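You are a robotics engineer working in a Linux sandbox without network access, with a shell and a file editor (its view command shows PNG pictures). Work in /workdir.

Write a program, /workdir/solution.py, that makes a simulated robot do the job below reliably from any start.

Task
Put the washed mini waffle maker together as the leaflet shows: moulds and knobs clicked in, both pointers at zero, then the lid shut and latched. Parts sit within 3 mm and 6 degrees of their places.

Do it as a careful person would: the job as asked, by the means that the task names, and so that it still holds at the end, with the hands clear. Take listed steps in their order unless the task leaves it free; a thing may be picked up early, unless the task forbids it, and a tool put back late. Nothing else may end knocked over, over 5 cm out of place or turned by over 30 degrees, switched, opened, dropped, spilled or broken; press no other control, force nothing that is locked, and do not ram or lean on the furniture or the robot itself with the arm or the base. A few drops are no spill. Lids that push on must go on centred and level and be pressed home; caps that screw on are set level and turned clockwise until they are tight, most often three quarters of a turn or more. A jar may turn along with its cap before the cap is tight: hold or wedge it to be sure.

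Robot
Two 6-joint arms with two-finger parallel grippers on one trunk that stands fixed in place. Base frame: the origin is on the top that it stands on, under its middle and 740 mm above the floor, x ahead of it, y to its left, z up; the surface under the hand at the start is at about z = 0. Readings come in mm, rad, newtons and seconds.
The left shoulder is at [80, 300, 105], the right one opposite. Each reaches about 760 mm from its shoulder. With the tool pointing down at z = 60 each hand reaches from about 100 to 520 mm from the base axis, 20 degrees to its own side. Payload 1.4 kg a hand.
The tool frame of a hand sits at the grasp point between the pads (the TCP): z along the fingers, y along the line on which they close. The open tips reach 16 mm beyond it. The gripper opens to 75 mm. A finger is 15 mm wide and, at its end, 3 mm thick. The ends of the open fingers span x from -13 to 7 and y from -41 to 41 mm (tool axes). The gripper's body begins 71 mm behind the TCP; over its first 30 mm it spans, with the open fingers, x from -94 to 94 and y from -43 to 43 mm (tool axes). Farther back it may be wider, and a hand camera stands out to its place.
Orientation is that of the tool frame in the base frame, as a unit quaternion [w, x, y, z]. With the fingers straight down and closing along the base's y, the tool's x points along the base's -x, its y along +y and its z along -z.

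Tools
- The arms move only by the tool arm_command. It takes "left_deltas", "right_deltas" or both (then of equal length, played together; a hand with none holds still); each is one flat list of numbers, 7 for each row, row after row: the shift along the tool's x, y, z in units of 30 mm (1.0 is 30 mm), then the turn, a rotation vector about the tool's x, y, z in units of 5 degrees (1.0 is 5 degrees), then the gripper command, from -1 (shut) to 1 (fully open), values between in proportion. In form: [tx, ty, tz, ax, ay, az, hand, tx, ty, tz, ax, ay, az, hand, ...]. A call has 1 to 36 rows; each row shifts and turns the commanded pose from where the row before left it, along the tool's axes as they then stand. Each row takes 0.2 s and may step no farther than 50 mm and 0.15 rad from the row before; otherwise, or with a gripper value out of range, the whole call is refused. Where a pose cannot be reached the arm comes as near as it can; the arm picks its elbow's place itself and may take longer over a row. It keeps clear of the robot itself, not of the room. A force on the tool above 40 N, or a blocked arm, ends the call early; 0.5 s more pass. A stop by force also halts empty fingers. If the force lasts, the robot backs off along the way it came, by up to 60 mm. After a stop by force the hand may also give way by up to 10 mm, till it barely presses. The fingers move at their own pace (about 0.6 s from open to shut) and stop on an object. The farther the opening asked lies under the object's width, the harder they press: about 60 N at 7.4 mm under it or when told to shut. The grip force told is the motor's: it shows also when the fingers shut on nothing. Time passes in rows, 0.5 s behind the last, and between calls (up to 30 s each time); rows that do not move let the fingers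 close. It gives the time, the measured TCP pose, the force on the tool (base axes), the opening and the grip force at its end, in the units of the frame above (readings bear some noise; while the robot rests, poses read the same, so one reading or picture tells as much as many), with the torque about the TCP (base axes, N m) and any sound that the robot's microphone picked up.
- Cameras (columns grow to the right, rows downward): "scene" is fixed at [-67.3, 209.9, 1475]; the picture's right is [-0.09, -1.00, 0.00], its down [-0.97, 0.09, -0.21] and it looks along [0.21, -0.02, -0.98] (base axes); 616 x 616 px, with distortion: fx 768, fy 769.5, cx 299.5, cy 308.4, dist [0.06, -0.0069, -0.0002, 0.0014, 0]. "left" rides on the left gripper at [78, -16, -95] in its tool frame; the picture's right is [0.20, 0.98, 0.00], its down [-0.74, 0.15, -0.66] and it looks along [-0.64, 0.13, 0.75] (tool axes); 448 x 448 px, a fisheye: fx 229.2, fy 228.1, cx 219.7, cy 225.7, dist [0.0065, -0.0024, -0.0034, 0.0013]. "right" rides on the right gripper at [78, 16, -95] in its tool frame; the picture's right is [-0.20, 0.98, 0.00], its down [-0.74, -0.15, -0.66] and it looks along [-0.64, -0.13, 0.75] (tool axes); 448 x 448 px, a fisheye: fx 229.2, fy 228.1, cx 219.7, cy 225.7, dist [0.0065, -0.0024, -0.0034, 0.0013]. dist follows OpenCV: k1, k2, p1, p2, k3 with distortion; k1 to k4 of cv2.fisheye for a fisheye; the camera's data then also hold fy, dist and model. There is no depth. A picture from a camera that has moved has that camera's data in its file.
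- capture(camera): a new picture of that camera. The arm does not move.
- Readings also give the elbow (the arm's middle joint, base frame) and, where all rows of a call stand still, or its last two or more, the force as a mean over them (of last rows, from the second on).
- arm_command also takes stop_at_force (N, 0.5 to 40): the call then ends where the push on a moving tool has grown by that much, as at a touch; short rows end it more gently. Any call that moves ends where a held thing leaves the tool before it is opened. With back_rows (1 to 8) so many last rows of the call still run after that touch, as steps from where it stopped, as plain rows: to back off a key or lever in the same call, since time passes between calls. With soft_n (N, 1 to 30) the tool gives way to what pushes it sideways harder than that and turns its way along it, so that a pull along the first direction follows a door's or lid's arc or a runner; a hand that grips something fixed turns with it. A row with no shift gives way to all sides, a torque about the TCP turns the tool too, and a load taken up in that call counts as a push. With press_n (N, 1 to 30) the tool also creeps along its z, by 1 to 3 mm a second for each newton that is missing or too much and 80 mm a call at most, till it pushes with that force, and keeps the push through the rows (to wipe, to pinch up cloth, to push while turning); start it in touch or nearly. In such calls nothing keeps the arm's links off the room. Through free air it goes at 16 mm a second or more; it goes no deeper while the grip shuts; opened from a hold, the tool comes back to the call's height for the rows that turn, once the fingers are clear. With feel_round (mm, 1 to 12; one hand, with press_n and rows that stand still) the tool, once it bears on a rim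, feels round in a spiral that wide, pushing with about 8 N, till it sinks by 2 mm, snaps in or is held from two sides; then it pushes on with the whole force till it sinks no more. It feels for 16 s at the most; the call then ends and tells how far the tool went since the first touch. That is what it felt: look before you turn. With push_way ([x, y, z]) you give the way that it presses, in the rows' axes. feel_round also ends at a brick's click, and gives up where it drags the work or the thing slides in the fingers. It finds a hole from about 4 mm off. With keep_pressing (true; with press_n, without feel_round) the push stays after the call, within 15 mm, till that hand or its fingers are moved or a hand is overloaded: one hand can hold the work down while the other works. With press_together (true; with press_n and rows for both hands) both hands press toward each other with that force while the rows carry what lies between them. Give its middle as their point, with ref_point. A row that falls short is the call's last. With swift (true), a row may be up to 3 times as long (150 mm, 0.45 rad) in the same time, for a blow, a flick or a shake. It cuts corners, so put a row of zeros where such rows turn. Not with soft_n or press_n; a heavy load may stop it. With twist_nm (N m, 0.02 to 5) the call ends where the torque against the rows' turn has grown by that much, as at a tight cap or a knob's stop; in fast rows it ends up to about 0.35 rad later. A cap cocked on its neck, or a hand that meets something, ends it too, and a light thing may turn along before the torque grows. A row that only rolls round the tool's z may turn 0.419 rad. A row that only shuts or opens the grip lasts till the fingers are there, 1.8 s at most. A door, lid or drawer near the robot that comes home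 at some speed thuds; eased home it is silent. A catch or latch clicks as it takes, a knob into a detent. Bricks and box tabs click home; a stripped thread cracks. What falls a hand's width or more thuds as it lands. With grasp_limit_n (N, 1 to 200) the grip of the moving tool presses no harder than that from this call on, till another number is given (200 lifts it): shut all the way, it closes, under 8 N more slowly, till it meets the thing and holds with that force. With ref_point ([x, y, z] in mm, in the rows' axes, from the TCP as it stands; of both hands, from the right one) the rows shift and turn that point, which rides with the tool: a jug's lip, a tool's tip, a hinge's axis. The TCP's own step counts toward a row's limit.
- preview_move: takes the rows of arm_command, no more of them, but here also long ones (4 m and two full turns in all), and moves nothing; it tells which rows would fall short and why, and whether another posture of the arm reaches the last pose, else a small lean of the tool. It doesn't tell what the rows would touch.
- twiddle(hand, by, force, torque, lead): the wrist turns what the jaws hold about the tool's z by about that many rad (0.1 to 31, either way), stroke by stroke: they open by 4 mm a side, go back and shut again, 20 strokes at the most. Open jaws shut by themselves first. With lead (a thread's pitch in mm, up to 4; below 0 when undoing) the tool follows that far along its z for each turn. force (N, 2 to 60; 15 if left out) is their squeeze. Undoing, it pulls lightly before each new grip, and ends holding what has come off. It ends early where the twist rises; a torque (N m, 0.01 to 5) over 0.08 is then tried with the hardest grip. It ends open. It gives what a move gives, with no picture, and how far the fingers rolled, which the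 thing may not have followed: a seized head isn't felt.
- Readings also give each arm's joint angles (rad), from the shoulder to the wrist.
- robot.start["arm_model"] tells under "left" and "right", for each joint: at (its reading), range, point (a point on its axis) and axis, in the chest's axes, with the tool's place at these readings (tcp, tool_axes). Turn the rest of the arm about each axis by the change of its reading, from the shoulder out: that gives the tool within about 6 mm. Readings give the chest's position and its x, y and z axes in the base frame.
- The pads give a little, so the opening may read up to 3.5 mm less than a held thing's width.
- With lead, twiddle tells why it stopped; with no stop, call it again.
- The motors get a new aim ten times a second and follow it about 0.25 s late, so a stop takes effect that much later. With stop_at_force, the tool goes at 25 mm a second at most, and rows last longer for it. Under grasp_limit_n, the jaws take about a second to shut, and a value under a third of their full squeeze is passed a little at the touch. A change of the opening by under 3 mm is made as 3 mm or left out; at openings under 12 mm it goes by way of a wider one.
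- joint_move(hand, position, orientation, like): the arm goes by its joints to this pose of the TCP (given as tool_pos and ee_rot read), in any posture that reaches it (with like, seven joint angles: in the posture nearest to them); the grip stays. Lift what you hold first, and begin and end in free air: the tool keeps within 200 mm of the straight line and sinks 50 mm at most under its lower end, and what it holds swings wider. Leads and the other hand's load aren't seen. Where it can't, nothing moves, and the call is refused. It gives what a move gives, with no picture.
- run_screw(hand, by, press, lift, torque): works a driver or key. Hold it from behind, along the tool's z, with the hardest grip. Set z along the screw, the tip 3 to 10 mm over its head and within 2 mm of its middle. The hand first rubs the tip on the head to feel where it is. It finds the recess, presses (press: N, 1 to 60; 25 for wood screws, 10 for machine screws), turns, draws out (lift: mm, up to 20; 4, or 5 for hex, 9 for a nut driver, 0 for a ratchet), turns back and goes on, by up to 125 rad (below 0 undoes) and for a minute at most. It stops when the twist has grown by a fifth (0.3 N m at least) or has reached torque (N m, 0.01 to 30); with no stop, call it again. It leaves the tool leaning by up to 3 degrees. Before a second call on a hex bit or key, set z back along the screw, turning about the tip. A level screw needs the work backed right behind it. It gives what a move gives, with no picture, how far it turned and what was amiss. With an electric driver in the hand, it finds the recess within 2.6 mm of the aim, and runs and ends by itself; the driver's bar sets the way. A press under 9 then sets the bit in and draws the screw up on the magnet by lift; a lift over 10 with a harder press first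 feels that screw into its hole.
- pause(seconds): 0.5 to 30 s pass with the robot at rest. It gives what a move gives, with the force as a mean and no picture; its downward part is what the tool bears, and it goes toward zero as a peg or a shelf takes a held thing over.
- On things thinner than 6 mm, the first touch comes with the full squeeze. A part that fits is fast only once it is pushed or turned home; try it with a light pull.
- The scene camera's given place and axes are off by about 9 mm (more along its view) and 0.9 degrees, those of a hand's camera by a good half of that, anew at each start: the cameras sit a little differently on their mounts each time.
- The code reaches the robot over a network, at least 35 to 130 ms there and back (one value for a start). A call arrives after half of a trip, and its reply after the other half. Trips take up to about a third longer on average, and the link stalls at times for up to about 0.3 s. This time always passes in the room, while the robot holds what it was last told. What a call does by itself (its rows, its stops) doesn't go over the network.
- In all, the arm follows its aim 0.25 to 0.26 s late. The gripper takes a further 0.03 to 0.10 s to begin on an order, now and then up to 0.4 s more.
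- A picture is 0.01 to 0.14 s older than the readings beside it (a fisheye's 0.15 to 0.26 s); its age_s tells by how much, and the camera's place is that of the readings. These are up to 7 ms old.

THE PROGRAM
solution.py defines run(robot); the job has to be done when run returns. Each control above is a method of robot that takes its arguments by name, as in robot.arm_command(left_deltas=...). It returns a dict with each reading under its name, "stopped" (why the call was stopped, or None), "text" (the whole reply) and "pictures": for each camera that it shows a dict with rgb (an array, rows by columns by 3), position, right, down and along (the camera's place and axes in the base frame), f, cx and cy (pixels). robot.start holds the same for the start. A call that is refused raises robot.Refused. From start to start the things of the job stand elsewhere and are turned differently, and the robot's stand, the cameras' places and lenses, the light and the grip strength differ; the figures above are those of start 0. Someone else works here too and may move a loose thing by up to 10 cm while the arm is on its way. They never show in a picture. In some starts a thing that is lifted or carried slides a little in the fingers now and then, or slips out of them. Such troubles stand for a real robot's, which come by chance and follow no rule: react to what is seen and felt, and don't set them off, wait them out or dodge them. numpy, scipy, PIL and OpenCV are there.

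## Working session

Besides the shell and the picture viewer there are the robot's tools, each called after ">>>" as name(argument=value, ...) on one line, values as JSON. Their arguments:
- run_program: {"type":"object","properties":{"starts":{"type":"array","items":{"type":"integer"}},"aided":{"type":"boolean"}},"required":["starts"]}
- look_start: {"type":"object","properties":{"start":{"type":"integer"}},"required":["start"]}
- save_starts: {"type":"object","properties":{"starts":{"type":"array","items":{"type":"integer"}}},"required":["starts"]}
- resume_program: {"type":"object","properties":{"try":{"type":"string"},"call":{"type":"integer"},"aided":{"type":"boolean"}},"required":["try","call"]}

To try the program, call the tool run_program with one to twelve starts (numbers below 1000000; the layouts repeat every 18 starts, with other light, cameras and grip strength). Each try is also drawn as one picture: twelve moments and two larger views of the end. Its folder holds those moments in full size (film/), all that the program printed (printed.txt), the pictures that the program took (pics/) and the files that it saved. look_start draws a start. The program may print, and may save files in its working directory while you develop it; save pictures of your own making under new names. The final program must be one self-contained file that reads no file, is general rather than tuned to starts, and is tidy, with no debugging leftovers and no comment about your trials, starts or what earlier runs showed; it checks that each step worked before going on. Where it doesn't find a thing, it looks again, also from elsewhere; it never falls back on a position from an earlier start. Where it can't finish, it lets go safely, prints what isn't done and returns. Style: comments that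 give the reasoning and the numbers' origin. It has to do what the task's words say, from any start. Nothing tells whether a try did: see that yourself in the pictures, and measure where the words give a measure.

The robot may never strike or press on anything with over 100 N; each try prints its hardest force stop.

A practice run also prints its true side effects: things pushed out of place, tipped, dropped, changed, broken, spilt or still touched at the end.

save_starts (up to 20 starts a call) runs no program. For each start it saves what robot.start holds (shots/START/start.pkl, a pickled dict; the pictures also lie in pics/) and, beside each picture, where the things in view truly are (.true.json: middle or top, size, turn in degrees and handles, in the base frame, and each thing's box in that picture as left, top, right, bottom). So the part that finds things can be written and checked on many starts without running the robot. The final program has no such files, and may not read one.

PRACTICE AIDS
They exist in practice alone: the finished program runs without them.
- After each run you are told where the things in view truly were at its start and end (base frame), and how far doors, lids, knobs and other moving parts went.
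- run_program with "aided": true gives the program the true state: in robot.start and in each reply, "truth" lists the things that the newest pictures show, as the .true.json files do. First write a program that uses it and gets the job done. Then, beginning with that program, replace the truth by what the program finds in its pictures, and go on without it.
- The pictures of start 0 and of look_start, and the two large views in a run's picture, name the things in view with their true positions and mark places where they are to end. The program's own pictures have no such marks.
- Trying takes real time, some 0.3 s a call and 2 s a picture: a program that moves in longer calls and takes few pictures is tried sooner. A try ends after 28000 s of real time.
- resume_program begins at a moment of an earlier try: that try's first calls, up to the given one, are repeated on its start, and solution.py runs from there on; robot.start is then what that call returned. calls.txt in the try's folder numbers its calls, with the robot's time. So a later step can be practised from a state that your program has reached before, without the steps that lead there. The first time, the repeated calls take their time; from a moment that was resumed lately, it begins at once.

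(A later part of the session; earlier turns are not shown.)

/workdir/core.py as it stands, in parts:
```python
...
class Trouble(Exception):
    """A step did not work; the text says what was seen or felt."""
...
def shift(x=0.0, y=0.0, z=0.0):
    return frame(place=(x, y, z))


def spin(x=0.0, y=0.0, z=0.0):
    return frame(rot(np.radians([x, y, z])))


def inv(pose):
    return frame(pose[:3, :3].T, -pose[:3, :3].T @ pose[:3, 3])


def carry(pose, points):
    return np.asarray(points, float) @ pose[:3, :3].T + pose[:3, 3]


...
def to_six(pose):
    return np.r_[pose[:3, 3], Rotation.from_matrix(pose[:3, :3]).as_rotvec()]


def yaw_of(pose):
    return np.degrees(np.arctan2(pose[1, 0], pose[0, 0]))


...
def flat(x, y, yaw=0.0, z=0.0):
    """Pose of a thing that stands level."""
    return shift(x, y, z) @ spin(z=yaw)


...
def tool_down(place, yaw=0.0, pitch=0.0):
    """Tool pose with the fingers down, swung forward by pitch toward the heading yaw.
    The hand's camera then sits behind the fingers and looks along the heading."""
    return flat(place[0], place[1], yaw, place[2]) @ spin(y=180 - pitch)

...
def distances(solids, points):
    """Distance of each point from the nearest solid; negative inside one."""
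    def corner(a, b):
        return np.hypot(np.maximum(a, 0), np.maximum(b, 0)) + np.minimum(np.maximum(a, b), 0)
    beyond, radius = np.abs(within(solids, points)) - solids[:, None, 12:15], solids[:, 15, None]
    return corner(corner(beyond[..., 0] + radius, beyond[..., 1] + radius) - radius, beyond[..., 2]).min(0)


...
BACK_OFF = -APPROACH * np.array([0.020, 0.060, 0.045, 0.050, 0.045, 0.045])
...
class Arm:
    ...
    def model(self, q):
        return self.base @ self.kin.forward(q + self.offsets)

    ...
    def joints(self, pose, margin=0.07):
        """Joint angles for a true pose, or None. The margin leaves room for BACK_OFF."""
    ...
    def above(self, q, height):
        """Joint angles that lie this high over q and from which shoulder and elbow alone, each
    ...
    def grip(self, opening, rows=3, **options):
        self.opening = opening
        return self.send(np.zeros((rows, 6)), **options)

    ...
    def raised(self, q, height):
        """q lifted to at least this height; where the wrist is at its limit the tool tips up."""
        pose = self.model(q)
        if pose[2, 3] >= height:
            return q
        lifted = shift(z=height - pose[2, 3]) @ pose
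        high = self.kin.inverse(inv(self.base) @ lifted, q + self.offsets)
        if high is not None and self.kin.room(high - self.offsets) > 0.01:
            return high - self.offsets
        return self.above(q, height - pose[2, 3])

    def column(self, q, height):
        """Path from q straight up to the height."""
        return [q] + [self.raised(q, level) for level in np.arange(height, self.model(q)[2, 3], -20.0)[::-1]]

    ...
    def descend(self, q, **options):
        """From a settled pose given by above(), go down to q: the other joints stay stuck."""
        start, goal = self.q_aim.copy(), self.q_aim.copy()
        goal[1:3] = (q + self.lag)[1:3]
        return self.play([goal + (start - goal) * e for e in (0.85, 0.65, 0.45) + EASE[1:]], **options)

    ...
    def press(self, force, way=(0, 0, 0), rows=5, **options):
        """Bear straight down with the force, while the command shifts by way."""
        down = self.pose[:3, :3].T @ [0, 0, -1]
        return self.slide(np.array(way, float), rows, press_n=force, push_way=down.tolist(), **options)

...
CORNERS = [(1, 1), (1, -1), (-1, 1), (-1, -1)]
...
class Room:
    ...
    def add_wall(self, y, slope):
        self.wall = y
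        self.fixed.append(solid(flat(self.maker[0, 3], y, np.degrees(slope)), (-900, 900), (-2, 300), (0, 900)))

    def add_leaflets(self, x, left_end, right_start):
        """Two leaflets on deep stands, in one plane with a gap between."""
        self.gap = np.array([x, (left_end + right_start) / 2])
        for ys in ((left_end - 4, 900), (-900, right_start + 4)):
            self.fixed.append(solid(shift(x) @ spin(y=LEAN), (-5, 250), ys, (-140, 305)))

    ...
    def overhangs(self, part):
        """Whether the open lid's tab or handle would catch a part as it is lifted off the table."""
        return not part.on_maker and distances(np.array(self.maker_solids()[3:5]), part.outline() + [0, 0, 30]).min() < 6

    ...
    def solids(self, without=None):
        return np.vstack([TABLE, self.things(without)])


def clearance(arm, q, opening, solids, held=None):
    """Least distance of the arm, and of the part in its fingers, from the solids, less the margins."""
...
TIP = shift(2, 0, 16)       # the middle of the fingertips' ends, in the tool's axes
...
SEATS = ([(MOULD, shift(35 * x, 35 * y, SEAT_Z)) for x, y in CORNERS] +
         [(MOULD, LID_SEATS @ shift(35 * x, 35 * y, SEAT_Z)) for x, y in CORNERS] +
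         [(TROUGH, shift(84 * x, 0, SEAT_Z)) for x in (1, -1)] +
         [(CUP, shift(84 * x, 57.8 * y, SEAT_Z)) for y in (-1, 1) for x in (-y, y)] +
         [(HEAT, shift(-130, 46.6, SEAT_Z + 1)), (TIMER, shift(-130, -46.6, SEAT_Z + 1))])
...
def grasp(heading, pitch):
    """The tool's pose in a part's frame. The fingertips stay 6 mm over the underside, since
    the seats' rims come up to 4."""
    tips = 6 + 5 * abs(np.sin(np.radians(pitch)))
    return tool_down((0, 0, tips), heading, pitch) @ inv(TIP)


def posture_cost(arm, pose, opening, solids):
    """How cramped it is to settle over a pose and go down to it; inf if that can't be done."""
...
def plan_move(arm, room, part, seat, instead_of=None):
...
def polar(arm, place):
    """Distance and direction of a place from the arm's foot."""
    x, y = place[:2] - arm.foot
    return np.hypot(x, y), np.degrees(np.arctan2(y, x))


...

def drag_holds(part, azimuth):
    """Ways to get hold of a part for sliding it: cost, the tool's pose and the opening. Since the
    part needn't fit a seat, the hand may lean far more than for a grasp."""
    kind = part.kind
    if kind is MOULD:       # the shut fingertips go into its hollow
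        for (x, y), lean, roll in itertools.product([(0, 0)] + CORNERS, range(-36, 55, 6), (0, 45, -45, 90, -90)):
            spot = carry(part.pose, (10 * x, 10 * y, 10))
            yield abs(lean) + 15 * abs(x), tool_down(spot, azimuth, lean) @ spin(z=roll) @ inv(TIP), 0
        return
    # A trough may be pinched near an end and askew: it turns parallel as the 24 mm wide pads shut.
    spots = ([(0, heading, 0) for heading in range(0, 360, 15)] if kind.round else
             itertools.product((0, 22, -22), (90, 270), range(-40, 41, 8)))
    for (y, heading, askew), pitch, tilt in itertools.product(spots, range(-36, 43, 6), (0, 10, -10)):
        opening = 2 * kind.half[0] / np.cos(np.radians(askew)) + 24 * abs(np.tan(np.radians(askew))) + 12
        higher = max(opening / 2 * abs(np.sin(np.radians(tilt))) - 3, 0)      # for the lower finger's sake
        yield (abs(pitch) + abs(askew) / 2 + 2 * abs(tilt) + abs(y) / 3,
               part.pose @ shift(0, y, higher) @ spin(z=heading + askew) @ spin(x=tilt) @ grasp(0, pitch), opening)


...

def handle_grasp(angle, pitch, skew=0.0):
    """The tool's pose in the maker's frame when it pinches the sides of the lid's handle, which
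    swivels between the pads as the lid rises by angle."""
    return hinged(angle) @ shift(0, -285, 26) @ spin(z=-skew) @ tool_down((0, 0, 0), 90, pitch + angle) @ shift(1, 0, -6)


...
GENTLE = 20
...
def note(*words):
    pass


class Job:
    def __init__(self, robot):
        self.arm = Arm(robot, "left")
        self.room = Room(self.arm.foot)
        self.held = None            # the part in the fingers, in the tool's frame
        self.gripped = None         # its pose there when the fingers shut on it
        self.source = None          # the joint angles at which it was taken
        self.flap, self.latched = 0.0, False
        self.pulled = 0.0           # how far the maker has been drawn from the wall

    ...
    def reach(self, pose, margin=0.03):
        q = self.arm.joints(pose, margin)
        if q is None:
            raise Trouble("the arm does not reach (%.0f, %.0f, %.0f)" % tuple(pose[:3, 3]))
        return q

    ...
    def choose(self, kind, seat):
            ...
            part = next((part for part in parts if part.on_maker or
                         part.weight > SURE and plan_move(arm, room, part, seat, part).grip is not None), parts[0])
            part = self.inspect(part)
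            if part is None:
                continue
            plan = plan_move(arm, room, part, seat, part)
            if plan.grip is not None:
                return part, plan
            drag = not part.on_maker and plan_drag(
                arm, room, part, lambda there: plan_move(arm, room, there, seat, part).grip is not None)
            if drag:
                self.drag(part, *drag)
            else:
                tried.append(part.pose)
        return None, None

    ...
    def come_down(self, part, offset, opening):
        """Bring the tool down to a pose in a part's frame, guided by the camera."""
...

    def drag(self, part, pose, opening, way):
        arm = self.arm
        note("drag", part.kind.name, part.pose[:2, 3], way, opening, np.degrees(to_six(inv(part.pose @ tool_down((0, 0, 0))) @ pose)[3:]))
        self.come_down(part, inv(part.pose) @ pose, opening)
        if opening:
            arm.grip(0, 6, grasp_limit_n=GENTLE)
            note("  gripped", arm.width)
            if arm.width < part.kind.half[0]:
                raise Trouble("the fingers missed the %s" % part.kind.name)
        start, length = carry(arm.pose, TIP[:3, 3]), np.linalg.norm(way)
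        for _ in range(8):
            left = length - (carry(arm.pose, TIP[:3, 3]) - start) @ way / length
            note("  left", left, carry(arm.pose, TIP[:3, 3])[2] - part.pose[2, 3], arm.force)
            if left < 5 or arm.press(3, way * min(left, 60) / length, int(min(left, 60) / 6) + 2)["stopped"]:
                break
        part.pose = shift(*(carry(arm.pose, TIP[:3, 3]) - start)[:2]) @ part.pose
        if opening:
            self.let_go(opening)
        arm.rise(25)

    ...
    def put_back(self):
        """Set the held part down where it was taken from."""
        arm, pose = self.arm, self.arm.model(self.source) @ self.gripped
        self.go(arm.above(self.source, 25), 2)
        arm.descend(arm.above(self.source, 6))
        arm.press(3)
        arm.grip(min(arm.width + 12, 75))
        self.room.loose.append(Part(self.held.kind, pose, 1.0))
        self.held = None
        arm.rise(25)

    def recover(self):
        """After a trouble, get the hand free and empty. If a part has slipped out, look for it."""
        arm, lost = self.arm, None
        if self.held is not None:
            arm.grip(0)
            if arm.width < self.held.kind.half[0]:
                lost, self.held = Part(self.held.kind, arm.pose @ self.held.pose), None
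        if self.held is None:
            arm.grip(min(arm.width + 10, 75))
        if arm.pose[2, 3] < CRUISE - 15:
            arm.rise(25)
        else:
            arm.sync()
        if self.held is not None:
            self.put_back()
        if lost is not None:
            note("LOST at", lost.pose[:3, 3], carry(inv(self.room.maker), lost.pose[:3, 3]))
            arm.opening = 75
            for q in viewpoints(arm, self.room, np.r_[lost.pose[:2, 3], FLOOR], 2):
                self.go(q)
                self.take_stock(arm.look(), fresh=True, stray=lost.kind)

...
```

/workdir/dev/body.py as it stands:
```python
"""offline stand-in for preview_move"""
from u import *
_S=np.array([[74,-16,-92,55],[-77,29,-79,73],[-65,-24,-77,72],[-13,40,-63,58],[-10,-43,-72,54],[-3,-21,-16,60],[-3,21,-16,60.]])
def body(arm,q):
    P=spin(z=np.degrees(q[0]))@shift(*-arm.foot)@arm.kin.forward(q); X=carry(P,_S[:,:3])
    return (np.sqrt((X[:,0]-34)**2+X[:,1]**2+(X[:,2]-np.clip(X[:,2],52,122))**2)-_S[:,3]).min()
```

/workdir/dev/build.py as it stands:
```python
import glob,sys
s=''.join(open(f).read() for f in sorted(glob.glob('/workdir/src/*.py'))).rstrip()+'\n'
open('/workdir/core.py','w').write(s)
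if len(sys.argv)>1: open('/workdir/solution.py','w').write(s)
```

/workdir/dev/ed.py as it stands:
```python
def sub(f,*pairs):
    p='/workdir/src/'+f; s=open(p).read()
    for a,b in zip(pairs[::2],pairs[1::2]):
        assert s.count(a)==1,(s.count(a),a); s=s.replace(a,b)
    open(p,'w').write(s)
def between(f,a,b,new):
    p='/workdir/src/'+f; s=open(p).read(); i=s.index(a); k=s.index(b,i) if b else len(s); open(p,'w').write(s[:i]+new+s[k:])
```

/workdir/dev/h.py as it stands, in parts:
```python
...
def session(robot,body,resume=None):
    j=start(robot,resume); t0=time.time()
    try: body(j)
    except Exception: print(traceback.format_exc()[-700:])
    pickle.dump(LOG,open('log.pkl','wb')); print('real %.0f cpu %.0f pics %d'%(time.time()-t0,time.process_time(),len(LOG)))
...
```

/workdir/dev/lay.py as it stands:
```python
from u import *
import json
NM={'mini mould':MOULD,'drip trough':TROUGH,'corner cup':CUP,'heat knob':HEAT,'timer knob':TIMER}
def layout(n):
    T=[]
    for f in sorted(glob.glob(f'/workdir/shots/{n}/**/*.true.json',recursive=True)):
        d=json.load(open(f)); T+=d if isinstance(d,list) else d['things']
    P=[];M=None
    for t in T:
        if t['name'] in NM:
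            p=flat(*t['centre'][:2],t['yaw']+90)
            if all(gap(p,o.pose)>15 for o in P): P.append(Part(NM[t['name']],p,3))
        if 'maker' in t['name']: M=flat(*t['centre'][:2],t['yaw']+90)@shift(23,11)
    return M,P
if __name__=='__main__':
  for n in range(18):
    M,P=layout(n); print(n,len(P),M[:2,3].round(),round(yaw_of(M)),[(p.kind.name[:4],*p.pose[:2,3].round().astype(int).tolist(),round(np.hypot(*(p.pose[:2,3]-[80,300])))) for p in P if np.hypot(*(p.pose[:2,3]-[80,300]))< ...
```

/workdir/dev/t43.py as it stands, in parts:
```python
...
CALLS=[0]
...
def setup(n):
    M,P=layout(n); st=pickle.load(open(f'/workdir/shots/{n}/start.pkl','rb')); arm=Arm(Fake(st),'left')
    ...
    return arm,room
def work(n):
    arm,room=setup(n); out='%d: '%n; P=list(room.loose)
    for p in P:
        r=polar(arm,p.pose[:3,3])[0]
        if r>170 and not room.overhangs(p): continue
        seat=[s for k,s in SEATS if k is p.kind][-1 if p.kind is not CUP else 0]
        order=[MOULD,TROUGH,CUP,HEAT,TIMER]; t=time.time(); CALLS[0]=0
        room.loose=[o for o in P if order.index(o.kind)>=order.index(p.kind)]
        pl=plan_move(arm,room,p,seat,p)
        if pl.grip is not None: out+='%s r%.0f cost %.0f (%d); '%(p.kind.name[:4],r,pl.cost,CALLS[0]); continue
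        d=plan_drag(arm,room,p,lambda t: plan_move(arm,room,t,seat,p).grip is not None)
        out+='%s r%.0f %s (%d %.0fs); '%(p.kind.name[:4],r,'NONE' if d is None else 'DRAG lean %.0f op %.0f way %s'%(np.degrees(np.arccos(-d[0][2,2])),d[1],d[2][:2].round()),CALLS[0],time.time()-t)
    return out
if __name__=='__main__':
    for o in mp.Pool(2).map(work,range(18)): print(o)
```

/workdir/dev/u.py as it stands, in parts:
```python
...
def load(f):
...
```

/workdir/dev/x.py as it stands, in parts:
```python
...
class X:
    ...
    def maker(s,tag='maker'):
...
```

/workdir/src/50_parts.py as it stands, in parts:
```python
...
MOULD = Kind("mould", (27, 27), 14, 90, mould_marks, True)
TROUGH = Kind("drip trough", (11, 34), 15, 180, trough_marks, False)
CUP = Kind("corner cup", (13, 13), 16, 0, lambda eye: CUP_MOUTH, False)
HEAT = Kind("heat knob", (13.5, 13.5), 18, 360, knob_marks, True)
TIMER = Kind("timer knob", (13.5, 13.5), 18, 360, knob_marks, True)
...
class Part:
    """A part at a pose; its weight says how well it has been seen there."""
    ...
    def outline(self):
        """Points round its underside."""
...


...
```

```bash
cd /workdir/dev; cat > t60.py <<'E'
from t43 import *
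from body import body
for n in (6,9):
    arm,room=setup(n)
    room.loose=[o for o in room.loose if o.kind is not MOULD]
    print(n,'foot',arm.foot,'maker',room.maker[:2,3],yaw_of(room.maker))
    for p in room.loose: print('  ',p.kind.name,p.pose[:3,3].round(),round(yaw_of(p.pose)),np.round(polar(arm,p.pose[:3,3])))
    for p in room.loose:
        r,az=polar(arm,p.pose[:3,3])
        if p.kind is not TROUGH or r>101: continue
        S=room.solids(without=p); st=dict(ik=0,clear=0,back=0,near=0,body=0,ok=0); L=[]
        for cost,pose,op in drag_holds(p,az):
            q=arm.joints(pose,0.1)
            if q is None: st['ik']+=1; continue
            if clearance(arm,q,op,S)<=0: st['clear']+=1; continue
            back=arm.above(q,HOVER)+BACK_OFF+APPROACH*DEAD_BAND
            if clearance(arm,back,op,S)+3<=0: st['back']+=1; continue
            near=clearance(arm,q,op,arm.guard)
            L.append((min(body(arm,q),body(arm,back)),body(arm,q),near,cost,op,arm.kin.room(q)))
        print(st); L.sort(reverse=True); print(np.array(L[:8]).round(2))
E
python t60.py
```

```text
6 foot [ 60.  299.9] maker [405.37 498.19] -2.0
   drip trough [185. 434.   0.] 1 [183.  47.]
   drip trough [146. 312.   0.] 2 [87.  8.]
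   corner cup [226. 325.   0.] 20 [168.   9.]
   corner cup [163. 203.   0.] 34 [141. -43.]
   corner cup [257. 243.   0.] 28 [205. -16.]
   corner cup [485. 194.   0.] -4 [438. -14.]
   heat knob [229. 187.   0.] 18 [203. -34.]
{'ik': 726, 'clear': 1377, 'back': 430, 'near': 0, 'body': 0, 'ok': 0}
[[  5.3   11.66   9.67  77.33  60.86   0.34]
 [  2.71   8.94   4.51  71.33  60.86   0.37]
 [  0.2    6.22   6.77  69.33  46.77   0.35]
 [  0.15   6.27   6.88  67.33  52.94   0.38]
 [ -0.02   6.14  -2.24  65.33  60.86   0.4 ]
 [ -0.56   4.98 -11.25  47.33  52.94   0.41]
 [ -0.86   4.66  -0.19  49.33  46.77   0.39]
 [ -2.28   3.65   5.86  63.33  46.77   0.38]]
9 foot [ 60. 300.] maker [396.37 496.19] -2.0
   drip trough [174. 448.   0.] -25 [187.  52.]
   drip trough [158. 309.   0.] -4 [98.  5.]
   corner cup [212. 331.   0.] 2 [155.  12.]
   corner cup [238. 246.   0.] -37 [186. -17.]
   corner cup [339. 144.   0.] -6 [320. -29.]
   corner cup [498. 189.   0.] -3 [452. -14.]
   heat knob [183. 206.   0.] -28 [155. -37.]
{'ik': 689, 'clear': 1052, 'back': 497, 'near': 0, 'body': 0, 'ok': 0}
[[ 10.68  16.1   17.3   63.33  46.77   0.38]
 [  9.22  14.03   4.33  43.33  46.77   0.42]
 [  8.42  13.37  17.31  61.33  37.59   0.37]
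 [  8.13  13.5   16.53  57.33  46.77   0.41]
 [  7.78   7.78 -10.3   53.33  60.86   0.48]
 [  7.52  13.01  -4.98  53.33  60.86   0.47]
 [  6.61  11.18  -0.93  37.33  46.77   0.46]
 [  6.58  11.12  14.35  57.33  34.     0.38]]
```

```bash
cd /workdir/dev; cat ed.py; cat > e13.py <<'E'
from ed import *
between('70_plan','def drag_holds(','def handle_grasp(','''def holds(arm, room, part):
    """The best ways to get hold of a part that no grasp suits: the tool's pose, the opening, and the
    part's pose once the pads have squared it. Since the part needn't fit a seat, the hand may lean far."""
    kind, azimuth, options = part.kind, polar(arm, part.pose[:3, 3])[1], []
    if kind is MOULD:       # the shut fingertips go into its hollow
        for (x, y), lean, roll in itertools.product([(0, 0)] + CORNERS, range(-36, 55, 6), (0, 45, -45, 90, -90)):
            pose = tool_down(carry(part.pose, (10 * x, 10 * y, 10)), azimuth, lean) @ spin(z=roll) @ inv(TIP)
            options.append((abs(lean) + 15 * abs(x), pose, 0, part.pose))
    else:                   # a trough may be pinched near an end and askew: the pads are 24 mm wide
        spots = ([(0, heading, 0) for heading in range(0, 360, 15)] if kind.round else
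                 itertools.product((0, 22, -22), (90, 270), range(-40, 41, 8)))
        for (y, heading, askew), pitch, tilt in itertools.product(spots, range(-36, 43, 6), (0, 10, -10)):
            opening = 2 * kind.half[0] / np.cos(np.radians(askew)) + 24 * abs(np.tan(np.radians(askew))) + 12
            higher = max(opening / 2 * abs(np.sin(np.radians(tilt))) - 3, 0)      # for the lower finger's sake
            spot = part.pose @ shift(0, y) @ spin(z=askew)
            pose = spot @ shift(z=higher) @ spin(z=heading) @ spin(x=tilt) @ grasp(0, pitch)
            options.append((abs(pitch) + abs(askew) / 2 + 2 * abs(tilt) + abs(y) / 3, pose, opening, spot @ shift(0, -y)))
    solids, good = room.solids(without=part), []
    for cost, pose, opening, squared in sorted(options, key=lambda option: option[0]):
        cost += posture_cost(arm, pose, opening, solids)
        good += [(cost, pose, opening, squared)] * int(cost < np.inf)
        if len(good) == 25:
            break
    return [hold[1:] for hold in sorted(good, key=lambda hold: hold[0])]


def plan_drag(arm, room, part, good):
    """The shortest way to slide a part to where good(part) holds: the tool's pose at the start,
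    the opening and the shift; or None."""
    others, things, ways = room.solids(without=part), room.things(without=part), holds(arm, room, part)
    radius, azimuth = polar(arm, part.pose[:3, 3])
    rim = part.outline() + [0, 0, part.kind.height / 2]
    now = min(distances(things, rim).min(), 4) - 0.5
    for length, swing in itertools.product(range(40, 241, 25), sorted(range(-165, 181, 15), key=abs)):
        heading = np.radians(azimuth + swing + 180 * (radius > 300))
        way = length * np.array([np.cos(heading), np.sin(heading), 0])
        shares = np.linspace(0, 1, length // 15 + 1)[1:]
        x, y, _ = part.pose[:3, 3] + way
        if (not 160 < polar(arm, np.array([x, y]))[0] < 500 or y < room.rightmost - 10 or
                distances(things, rim + way).min() < 12 or
                min(distances(things, rim + way * share).min() for share in shares) < now):
            continue
        for pose, opening, squared in ways:
            if all(posture_cost(arm, shift(*way * share) @ pose, opening, others) < np.inf for share in shares):
                if good(Part(part.kind, shift(*way) @ squared)):
                    return pose, opening, way
                break
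    return None


def plan_lift(arm, room, part, good):
    """A way to pinch a part and set it down again, with the same lean of the hand, where good(part)
    holds: the tool's pose at the start, the opening, the squared part's pose and the tool's at the end; or None."""
    others, things = room.solids(without=part), room.things(without=part)
    here = flat(*part.pose[:2, 3], polar(arm, part.pose[:3, 3])[1])
    spots = list(itertools.product((0, 30, -30, 60, -60), (300, 350, 250, 400, 200), (-25, -10, -40, 5, -55, 20)))
    for (pose, opening, squared), (swing, radius, azimuth) in itertools.product(holds(arm, room, part)[:3], spots):
        moved_by = flat(*arm.foot, azimuth) @ flat(radius, 0, swing) @ inv(here)
        there = Part(part.kind, moved_by @ squared)
        if (there.pose[1, 3] > room.rightmost - 10 and distances(things, there.outline() + [0, 0, 5]).min() > 20 and
                posture_cost(arm, moved_by @ pose, opening, others) < 30 and good(there)):
            return pose, opening, squared, moved_by @ pose
    return None


''')
sub('80_job','''            drag = not part.on_maker and plan_drag(
                arm, room, part, lambda there: plan_move(arm, room, there, seat, part).grip is not None)
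            if drag:
                self.drag(part, *drag)
            else:
                tried.append(part.pose)
''','''            if part.on_maker or not self.bring_near(part, seat):
                tried.append(part.pose)
''')
sub('80_job','''    def drag(self, part, pose, opening, way):
        arm = self.arm
        note("drag", part.kind.name, part.pose[:2, 3], way, opening, np.degrees(to_six(inv(part.pose @ tool_down((0, 0, 0))) @ pose)[3:]))
        self.come_down(part, inv(part.pose) @ pose, opening)
        if opening:
            arm.grip(0, 6, grasp_limit_n=GENTLE)
            note("  gripped", arm.width)
            if arm.width < part.kind.half[0]:
                raise Trouble("the fingers missed the %s" % part.kind.name)
''','''    def take_hold(self, part, pose, opening):
        arm = self.arm
        note("hold", part.kind.name, part.pose[:2, 3], opening, np.degrees(to_six(inv(part.pose @ tool_down((0, 0, 0))) @ pose)[3:]))
        self.come_down(part, inv(part.pose) @ pose, opening)
        if opening:
            arm.grip(0, 6, grasp_limit_n=GENTLE)
            note("  gripped", arm.width)
            if arm.width < part.kind.half[0]:
                raise Trouble("the fingers missed the %s" % part.kind.name)

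    def bring_near(self, part, seat):
        """Move a part that no grasp suits to a handier place; returns whether there was a way."""
        arm, room = self.arm, self.room

        def good(there):
            return plan_move(arm, room, there, seat, part).grip is not None

        lift = part.kind is not MOULD and not room.overhangs(part) and plan_lift(arm, room, part, good)
        if lift:
            pose, opening, squared, end = lift
            note("lift to", end[:2, 3])
            self.take_hold(part, pose, opening)
            self.gripped, self.source = inv(pose) @ squared, self.reach(end)
            self.held = Part(part.kind, self.gripped)
            room.loose.remove(part)
            self.put_back()
            return True
        drag = plan_drag(arm, room, part, good)
        if drag:
            self.drag(part, *drag)
        return bool(drag)

    def drag(self, part, pose, opening, way):
        arm = self.arm
        note("drag", way)
        self.take_hold(part, pose, opening)
''')
sub('80_job','''        arm.descend(arm.above(self.source, 6))
        arm.press(3)
''','''        if arm.width < self.held.kind.half[0]:
            raise Trouble("the %s has slipped from the fingers" % self.held.kind.name)
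        arm.descend(arm.above(self.source, 6))
        arm.press(3)
''')
sub('80_job','"""Set the held part down where it was taken from."""','"""Set the held part down on the place that is kept for it."""')
sub('80_job','# the joint angles at which it was taken','# joint angles at which it can be set down again')
sub('20_arm','''        """q lifted to at least this height; where the wrist is at its limit the tool tips up."""
        pose = self.model(q)
        if pose[2, 3] >= height:
            return q
        lifted = shift(z=height - pose[2, 3]) @ pose
''','''        """q lifted to at least this height; where the wrist is at its limit the tool tips up.
        Near the foot the way slants outward, clear of the guard, once it is over the parts."""
        pose = self.model(q)
        if pose[2, 3] >= height:
            return q
        way = pose[:2, 3] - self.foot
        out = np.clip(170 - np.linalg.norm(way), 0, max(height - pose[2, 3] - 20, 0))
        lifted = shift(*out * way / np.linalg.norm(way), height - pose[2, 3]) @ pose
''')
E
python e13.py; python build.py; grep -n "class Part" -A22 ../src/50_parts.py
cat > t61.py <<'E'
from t43 import *
def pathmin(arm,pose):
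    q=arm.joints(pose,.03); b=arm.above(q,22)+BACK_OFF
    return min(body(arm,x) for x in arm.column(b,105)), min(body(arm,x) for x in arm.column(q,105))
def work(n):
    arm,room=setup(n); out='%d: '%n; P=list(room.loose)
    for p in P:
        r=polar(arm,p.pose[:3,3])[0]
        if 170<r<480 and not room.overhangs(p): continue
        seat=[s for k,s in SEATS if k is p.kind][-1 if p.kind is not CUP else 0]
        order=[MOULD,TROUGH,CUP,HEAT,TIMER]; t=time.time(); CALLS[0]=0
        room.loose=[o for o in P if order.index(o.kind)>=order.index(p.kind)]
        pl=plan_move(arm,room,p,seat,p)
        if pl.grip is not None:
            if r<170: out+='%s r%.0f c%.0f %.0f/%.0f; '%(p.kind.name[:4],r,pl.cost,*pathmin(arm,p.pose@spin(z=pl.turn)@pl.grip))
            continue
        good=lambda t: plan_move(arm,room,t,seat,p).grip is not None
        d=p.kind is not MOULD and not room.overhangs(p) and plan_lift(arm,room,p,good); w='LIFT'
        if not d: d=plan_drag(arm,room,p,good); w='DRAG'
        out+='%s r%.0f %s (%d %.0fs); '%(p.kind.name[:4],r,'NONE' if d is None else '%s lean %.0f %.0f/%.0f'%(w,np.degrees(np.arccos(-d[0][2,2])),*pathmin(arm,d[0])),CALLS[0],time.time()-t)
    return out
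if __name__=='__main__':
    for o in mp.Pool(2).map(work,range(18)): print(o)
E
python t61.py
```

```text
def sub(f,*pairs):
    p='/workdir/src/'+f; s=open(p).read()
    for a,b in zip(pairs[::2],pairs[1::2]):
        assert s.count(a)==1,(s.count(a),a); s=s.replace(a,b)
    open(p,'w').write(s)
def between(f,a,b,new):
    p='/workdir/src/'+f; s=open(p).read(); i=s.index(a); k=s.index(b,i) if b else len(s); open(p,'w').write(s[:i]+new+s[k:])
63:class Part:
64-    """A part at a pose; its weight says how well it has been seen there."""
65-
66-    def __init__(self, kind, pose, weight=0.0):
67-        self.kind, self.pose, self.weight = kind, pose, weight
68-
69-    @property
70-    def on_maker(self):
71-        return self.pose[2, 3] > 20
72-
73-    def solid(self, base=np.eye(4), grow=0.0):
74-        x, y = self.kind.half + grow
75-        return solid(base @ self.pose, (-x, x), (-y, y), (0, self.kind.height + grow), self.kind.rounding + grow)
76-
77-    def outline(self):
78-        """Points round its underside."""
79-        if self.kind.round:
80-            return carry(self.pose, circle(self.kind.half[0], 0, 1, 0, 12)[:, :3])
81-        return carry(self.pose, rectangle(*self.kind.half, 0, 1, 0, -1, 7)[:, :3])
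82-
83-
84-def part_sight(view, camera, kind, pose, solids=(), rim=0.0):
85-    local = inv(pose) @ cameraTraceback (most recent call last):
  File "/workdir/dev/e13.py", line 2, in <module>
    between('70_plan','def drag_holds(','def handle_grasp(','''def holds(arm, room, part):
    ~~~~~~~^^^^^^^^^^^^^^^^^^^^^^^^^^^^^^^^^^^^^^^^^^^^^^^^^^^^^^^^^^^^^^^^^^^^^^^^^^^^^^^
        """The best ways to get hold of a part that no grasp suits: the tool's pose, the opening, and the
        ^^^^^^^^^^^^^^^^^^^^^^^^^^^^^^^^^^^^^^^^^^^^^^^^^^^^^^^^^^^^^^^^^^^^^^^^^^^^^^^^^^^^^^^^^^^^^^^^^
    ...<62 lines>...
    
    
    ''')
    ^^^^
  File "/workdir/dev/ed.py", line 7, in between
    p='/workdir/src/'+f; s=open(p).read(); i=s.index(a); k=s.index(b,i) if b else len(s); open(p,'w').write(s[:i]+new+s[k:])
                           ~~~~^^^
FileNotFoundError: [Errno 2] No such file or directory: '/workdir/src/70_plan'
multiprocessing.pool.RemoteTraceback: 
"""
Traceback (most recent call last):
  File "/workdir/dev/t61.py", line 18, in work
    d=p.kind is not MOULD and not room.overhangs(p) and plan_lift(arm,room,p,good); w='LIFT'
                                                        ^^^^^^^^^
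NameError: name 'plan_lift' is not defined. Did you mean: 'plan_lid'?
"""

The above exception was the direct cause of the following exception:

Traceback (most recent call last):
  File "/workdir/dev/t61.py", line 23, in <module>
    for o in mp.Pool(2).map(work,range(18)): print(o)
             ~~~~~~~~~~~~~~^^^^^^^^^^^^^^^^
NameError: name 'plan_lift' is not defined
```

```bash
cd /workdir/dev; sed -i "s#p='/workdir/src/'+f;#p='/workdir/src/'+f+('' if f.endswith('.py') else '.py');#" ed.py; python e13.py; python build.py; python t61.py
```

```text
0: drip r97 LIFT lean 36 3/-2 (146 4s); moul r517 DRAG lean 6 377/369 (0 1s); 
1: drip r125 c15 -8/3; drip r147 c5 0/17; moul r419 DRAG lean 0 253/247 (0 0s); moul r564 NONE (0 1s); moul r671 NONE (0 2s); 
2: drip r110 LIFT lean 18 -6/14 (505 4s); corn r146 c6 21/36; moul r420 DRAG lean 0 254/248 (0 0s); moul r587 NONE (0 1s); 
3: drip r118 LIFT lean 12 -6/17 (351 2s); corn r167 c6 9/24; corn r334 DRAG lean 0 196/202 (0 1s); moul r618 NONE (0 2s); 
4: corn r158 c5 25/39; moul r587 DRAG lean 24 421/414 (0 1s); moul r606 NONE (0 1s); 
5: drip r116 LIFT lean 0 2/21 (149 1s); corn r168 c5 25/39; corn r400 DRAG lean 6 248/240 (0 1s); moul r623 DRAG lean 36 413/408 (0 2s); moul r605 NONE (0 1s); 
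6: drip r87 LIFT lean 26 0/-23 (171 6s); corn r168 c4 17/31; corn r141 c5 15/31; moul r575 NONE (0 1s); 
7: corn r144 c6 18/34; moul r615 NONE (0 1s); moul r585 NONE (0 1s); 
8: drip r115 c18 7/22; corn r166 c5 19/33; moul r557 NONE (0 1s); moul r606 NONE (0 1s); 
9: drip r98 LIFT lean 18 -3/8 (367 5s); corn r155 c4 22/35; moul r552 NONE (0 1s); moul r577 DRAG lean 18 421/414 (0 1s); heat r155 c11 5/26; 
10: drip r110 LIFT lean 24 -3/21 (90 2s); moul r599 NONE (0 1s); moul r667 NONE (0 2s); heat r153 c5 18/32; 
11: corn r141 c5 16/27; corn r115 c13 -5/13; corn r333 DRAG lean 0 193/201 (0 1s); moul r599 NONE (0 2s); moul r529 NONE (0 1s); 
12: drip r100 LIFT lean 12 -4/12 (168 2s); corn r166 c6 29/43; corn r162 c6 29/43; moul r156 c5 11/25; moul r611 NONE (0 2s); 
13: drip r128 c5 -2/18; corn r143 c6 15/31; moul r626 DRAG lean 30 452/445 (0 2s); moul r584 DRAG lean 18 427/422 (0 1s); 
14: drip r137 c5 -1/16; corn r142 c6 21/33; moul r143 c3 3/19; moul r599 NONE (0 2s); moul r563 DRAG lean 18 407/400 (0 1s); 
15: corn r144 c5 19/35; moul r356 DRAG lean 0 187/195 (0 0s); moul r500 DRAG lean 6 363/355 (0 1s); moul r627 NONE (0 2s); heat r107 LIFT lean 12 -1/10 (225 3s); 
16: drip r163 c6 31/44; moul r612 NONE (0 1s); heat r136 c7 16/30; 
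17: corn r150 c5 16/28; moul r578 DRAG lean 18 420/415 (0 1s); moul r688 NONE (0 2s); 
```

```bash
cd /workdir/dev; cat > t62.py <<'E'
from t43 import *
def work(n):
    arm,room=setup(n); out='%d: '%n
    room.wall=room.maker[1,3]+158; room.fixed=room.fixed[:3]; room.add_wall(room.wall,0); room.add_leaflets(room.maker[0,3]+150,100,-120)
    for kind,seat in SEATS[:8]:
        handle=room.maker@shift(y=-295); tried=[]; done=False
        for _ in range(8):
            parts=sorted((p for p in room.loose if p.kind is kind and p not in tried),key=lambda p:(gap(p.pose,handle)>70,abs(polar(arm,p.pose[:3,3])[0]-330)))
            if not parts: break
            p=next((p for p in parts if plan_move(arm,room,p,seat,p).grip is not None),parts[0])
            pl=plan_move(arm,room,p,seat,p)
            if pl.grip is not None: room.loose.remove(p); room.seated.append(Part(kind,pl.goal)); done=True; break
            good=lambda t: plan_move(arm,room,t,seat,p).grip is not None
            d=plan_drag(arm,room,p,good); r=polar(arm,p.pose[:3,3])[0]
            if d is None: out+='r%.0f %s NONE; '%(r,p.pose[:2,3].round()); tried.append(p)
            else: out+='r%.0f drag %.0f lean %.0f; '%(r,np.linalg.norm(d[2]),np.degrees(np.arccos(-d[0][2,2]))); p.pose=shift(*d[2])@p.pose
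        if not done: out+='FAIL '; break
    return out
if __name__=='__main__':
    for o in mp.Pool(2).map(work,range(18)): print(o)
E
python t62.py; cat lay.py
```

```text
0: r517 drag 40 lean 6; 
1: r419 drag 40 lean 0; r564 drag 90 lean 18; r671 drag 190 lean 36; 
2: r420 drag 40 lean 0; r587 drag 115 lean 30; 
3: r618 drag 140 lean 36; 
4: r587 drag 90 lean 24; r606 drag 115 lean 24; 
5: r605 drag 115 lean 24; r623 drag 140 lean 36; 
6: r575 drag 90 lean 18; 
7: r585 drag 90 lean 18; r615 drag 140 lean 36; 
8: r557 drag 90 lean 12; r606 drag 115 lean 30; 
9: r552 [582. 121.] NONE; r577 drag 90 lean 18; r552 [582. 121.] NONE; FAIL 
10: r599 drag 140 lean 30; r667 drag 190 lean 36; 
11: r529 drag 40 lean 6; r599 [625. 100.] NONE; FAIL 
12: r611 drag 140 lean 36; 
13: r584 drag 90 lean 18; r626 drag 140 lean 30; 
14: r563 drag 65 lean 18; r599 [633. 125.] NONE; FAIL 
15: r356 drag 40 lean 0; r500 drag 40 lean 6; r627 drag 140 lean 42; 
16: r612 drag 115 lean 24; 
17: r578 drag 90 lean 18; r688 drag 190 lean 48; 
from u import *
import json
NM={'mini mould':MOULD,'drip trough':TROUGH,'corner cup':CUP,'heat knob':HEAT,'timer knob':TIMER}
def layout(n):
    T=[]
    for f in sorted(glob.glob(f'/workdir/shots/{n}/**/*.true.json',recursive=True)):
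        d=json.load(open(f)); T+=d if isinstance(d,list) else d['things']
    P=[];M=None
    for t in T:
        if t['name'] in NM:
            p=flat(*t['centre'][:2],t['yaw']+90)
            if all(gap(p,o.pose)>15 for o in P): P.append(Part(NM[t['name']],p,3))
        if 'maker' in t['name']: M=flat(*t['centre'][:2],t['yaw']+90)@shift(23,11)
    return M,P
if __name__=='__main__':
  for n in range(18):
    M,P=layout(n); print(n,len(P),M[:2,3].round(),round(yaw_of(M)),[(p.kind.name[:4],*p.pose[:2,3].round().astype(int).tolist(),round(np.hypot(*(p.pose[:2,3]-[80,300])))) for p in P if np.hypot(*(p.pose[:2,3]-[80,300]))<170 or np.hypot(*p.pose[:2,3])<170])
```

```bash
cd /workdir/dev; cat > t63.py <<'E'
from lay import *
for n in (9,11,14,0):
    T=[]
    for f in sorted(glob.glob(f'/workdir/shots/{n}/**/*.true.json',recursive=True)):
        d=json.load(open(f)); T+=d if isinstance(d,list) else d['things']
    print(n,{t['name'] for t in T})
    for t in T:
        if 'leaf' in t['name'] : print('  ',t['name'],t.get('centre'),t.get('size'),t.get('yaw'))
    M,P=layout(n); print('  maker',M[:2,3].round(),[p.pose[:2,3].round() for p in P if p.kind is MOULD and p.pose[0,3]>520])
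E
python t63.py; grep -n "def find_leaflets" -A40 ../src/40_maker.py; ls ../runs | tr '\n' ' '
```

```text
9 {'mini mould', 'mini waffle maker', 'heat knob', 'drip trough', 'corner cup'}
  maker [396. 496.] [array([582., 121.]), array([569.,  28.])]
11 {'mini mould', 'mini waffle maker', 'heat knob', 'drip trough', 'corner cup'}
  maker [411. 487.] [array([625., 100.]), array([537.,  71.])]
14 {'mini mould', 'mini waffle maker', 'heat knob', 'drip trough', 'corner cup'}
  maker [414. 482.] [array([633., 125.]), array([539.,   4.])]
0 {'mini mould', 'mini waffle maker', 'heat knob', 'drip trough', 'corner cup'}
  maker [405. 523.] [array([532.,  89.])]
128:def find_leaflets(views, maker, wall):
129-    """The leaflets behind the work: x of their foot, and y of both sides of the gap between them.
130-    Their plane is the one on which the views' prints agree; the gap is the dull stretch in it."""
131-    views = [view for view in views if view.camera[0, 2] > 0.2]
132-    lights = [np.log(view.gray + 10) for view in views]
133-    inks = [np.clip(cv2.GaussianBlur(light, (0, 0), 1.5) - cv2.GaussianBlur(light, (0, 0), 6), -0.2, 0.2)
134-            for light in lights]
135-
136-    def stack(images, x, ys, ups):
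137-        y, up = np.meshgrid(ys, ups)
138-        points = carry(shift(x) @ spin(y=LEAN), np.stack([0 * y, y, up], -1))
139-        seen = np.array([view.shows(view.camera, points) & (np.linalg.norm(points - view.camera[:3, 3], axis=2) < 420)
140-                         for view in views])
141-        return seen * np.array([view.sample(image, view.project(view.camera, points), cv2.INTER_LINEAR)
142-                                for view, image in zip(views, images)]), seen.sum(0)
143-
144-    def agreement(x):
145-        ink, count = stack(inks, x, np.arange(wall - 500, wall, 3.0), np.arange(0, 300, 3.0))
146-        own = (ink ** 2).sum(0)
147-        return ((ink.sum(0) ** 2 - own) / np.maximum(count - 1, 1)).sum() / ((own * (count > 1)).sum() + 10)
148-
149-    rough = max(maker[0, 3] + np.arange(100, 290, 8.0), key=agreement)
150-    x = max(rough + np.arange(-6, 7, 3.0), key=agreement)
151-    ys = np.arange(wall - 300, wall - 850, -3.0)
152-    light, count = stack(lights, x, ys, np.arange(90, 260, 3.0))
153-    light, seen = light.sum(0) / np.maximum(count, 1), (count > 0).sum(0) > 5
154-    paper = np.array([np.percentile(column[rows > 0], 80) for column, rows in zip(light.T[seen], count.T[seen])])
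155-    dull = np.r_[0, np.cumsum(np.mean(np.percentile(paper, (20, 80))) - paper)]
156-    first, last = np.unravel_index(np.triu(dull - dull[:, None]).argmax(), (len(dull),) * 2)
157-    return x, ys[seen][first], ys[seen][last - 1]
158-
159-
002_start1 003_start1 004_start1 005_start1 006_start0 006_start2 006_start3 006_start5 006_start6 006_start9 007_start0 007_start4 008_start0 009_start0 009_start10 009_start4 009_start7 010_start0 011_start0 012_start0 013_start18 013_start19 013_start20 013_start21 013_start23 013_start24 013_start27 013_start29 013_start30 013_start34 014_start0 015_start29 016_start29 017_start29 018_start29 019_start29 020_start29 021_start29 022_start29 023_start29 024_start29 025_start15 025_start17 026_start27 026_start35 027_start27 028_start27 029_start14 029_start16 029_start7 029_start8 030_start8 031_start8 032_start8 033_start36 033_start42 033_start43 033_start51 034_start42 035_start6 036_start6 
```

```bash
cd /workdir; cat > solution.py <<'E'
import sys; sys.path.insert(0,'/workdir/dev')
from h import *
def run(robot): session(robot,whole)
E
python -c "import core"
```

```text
(no output)
```

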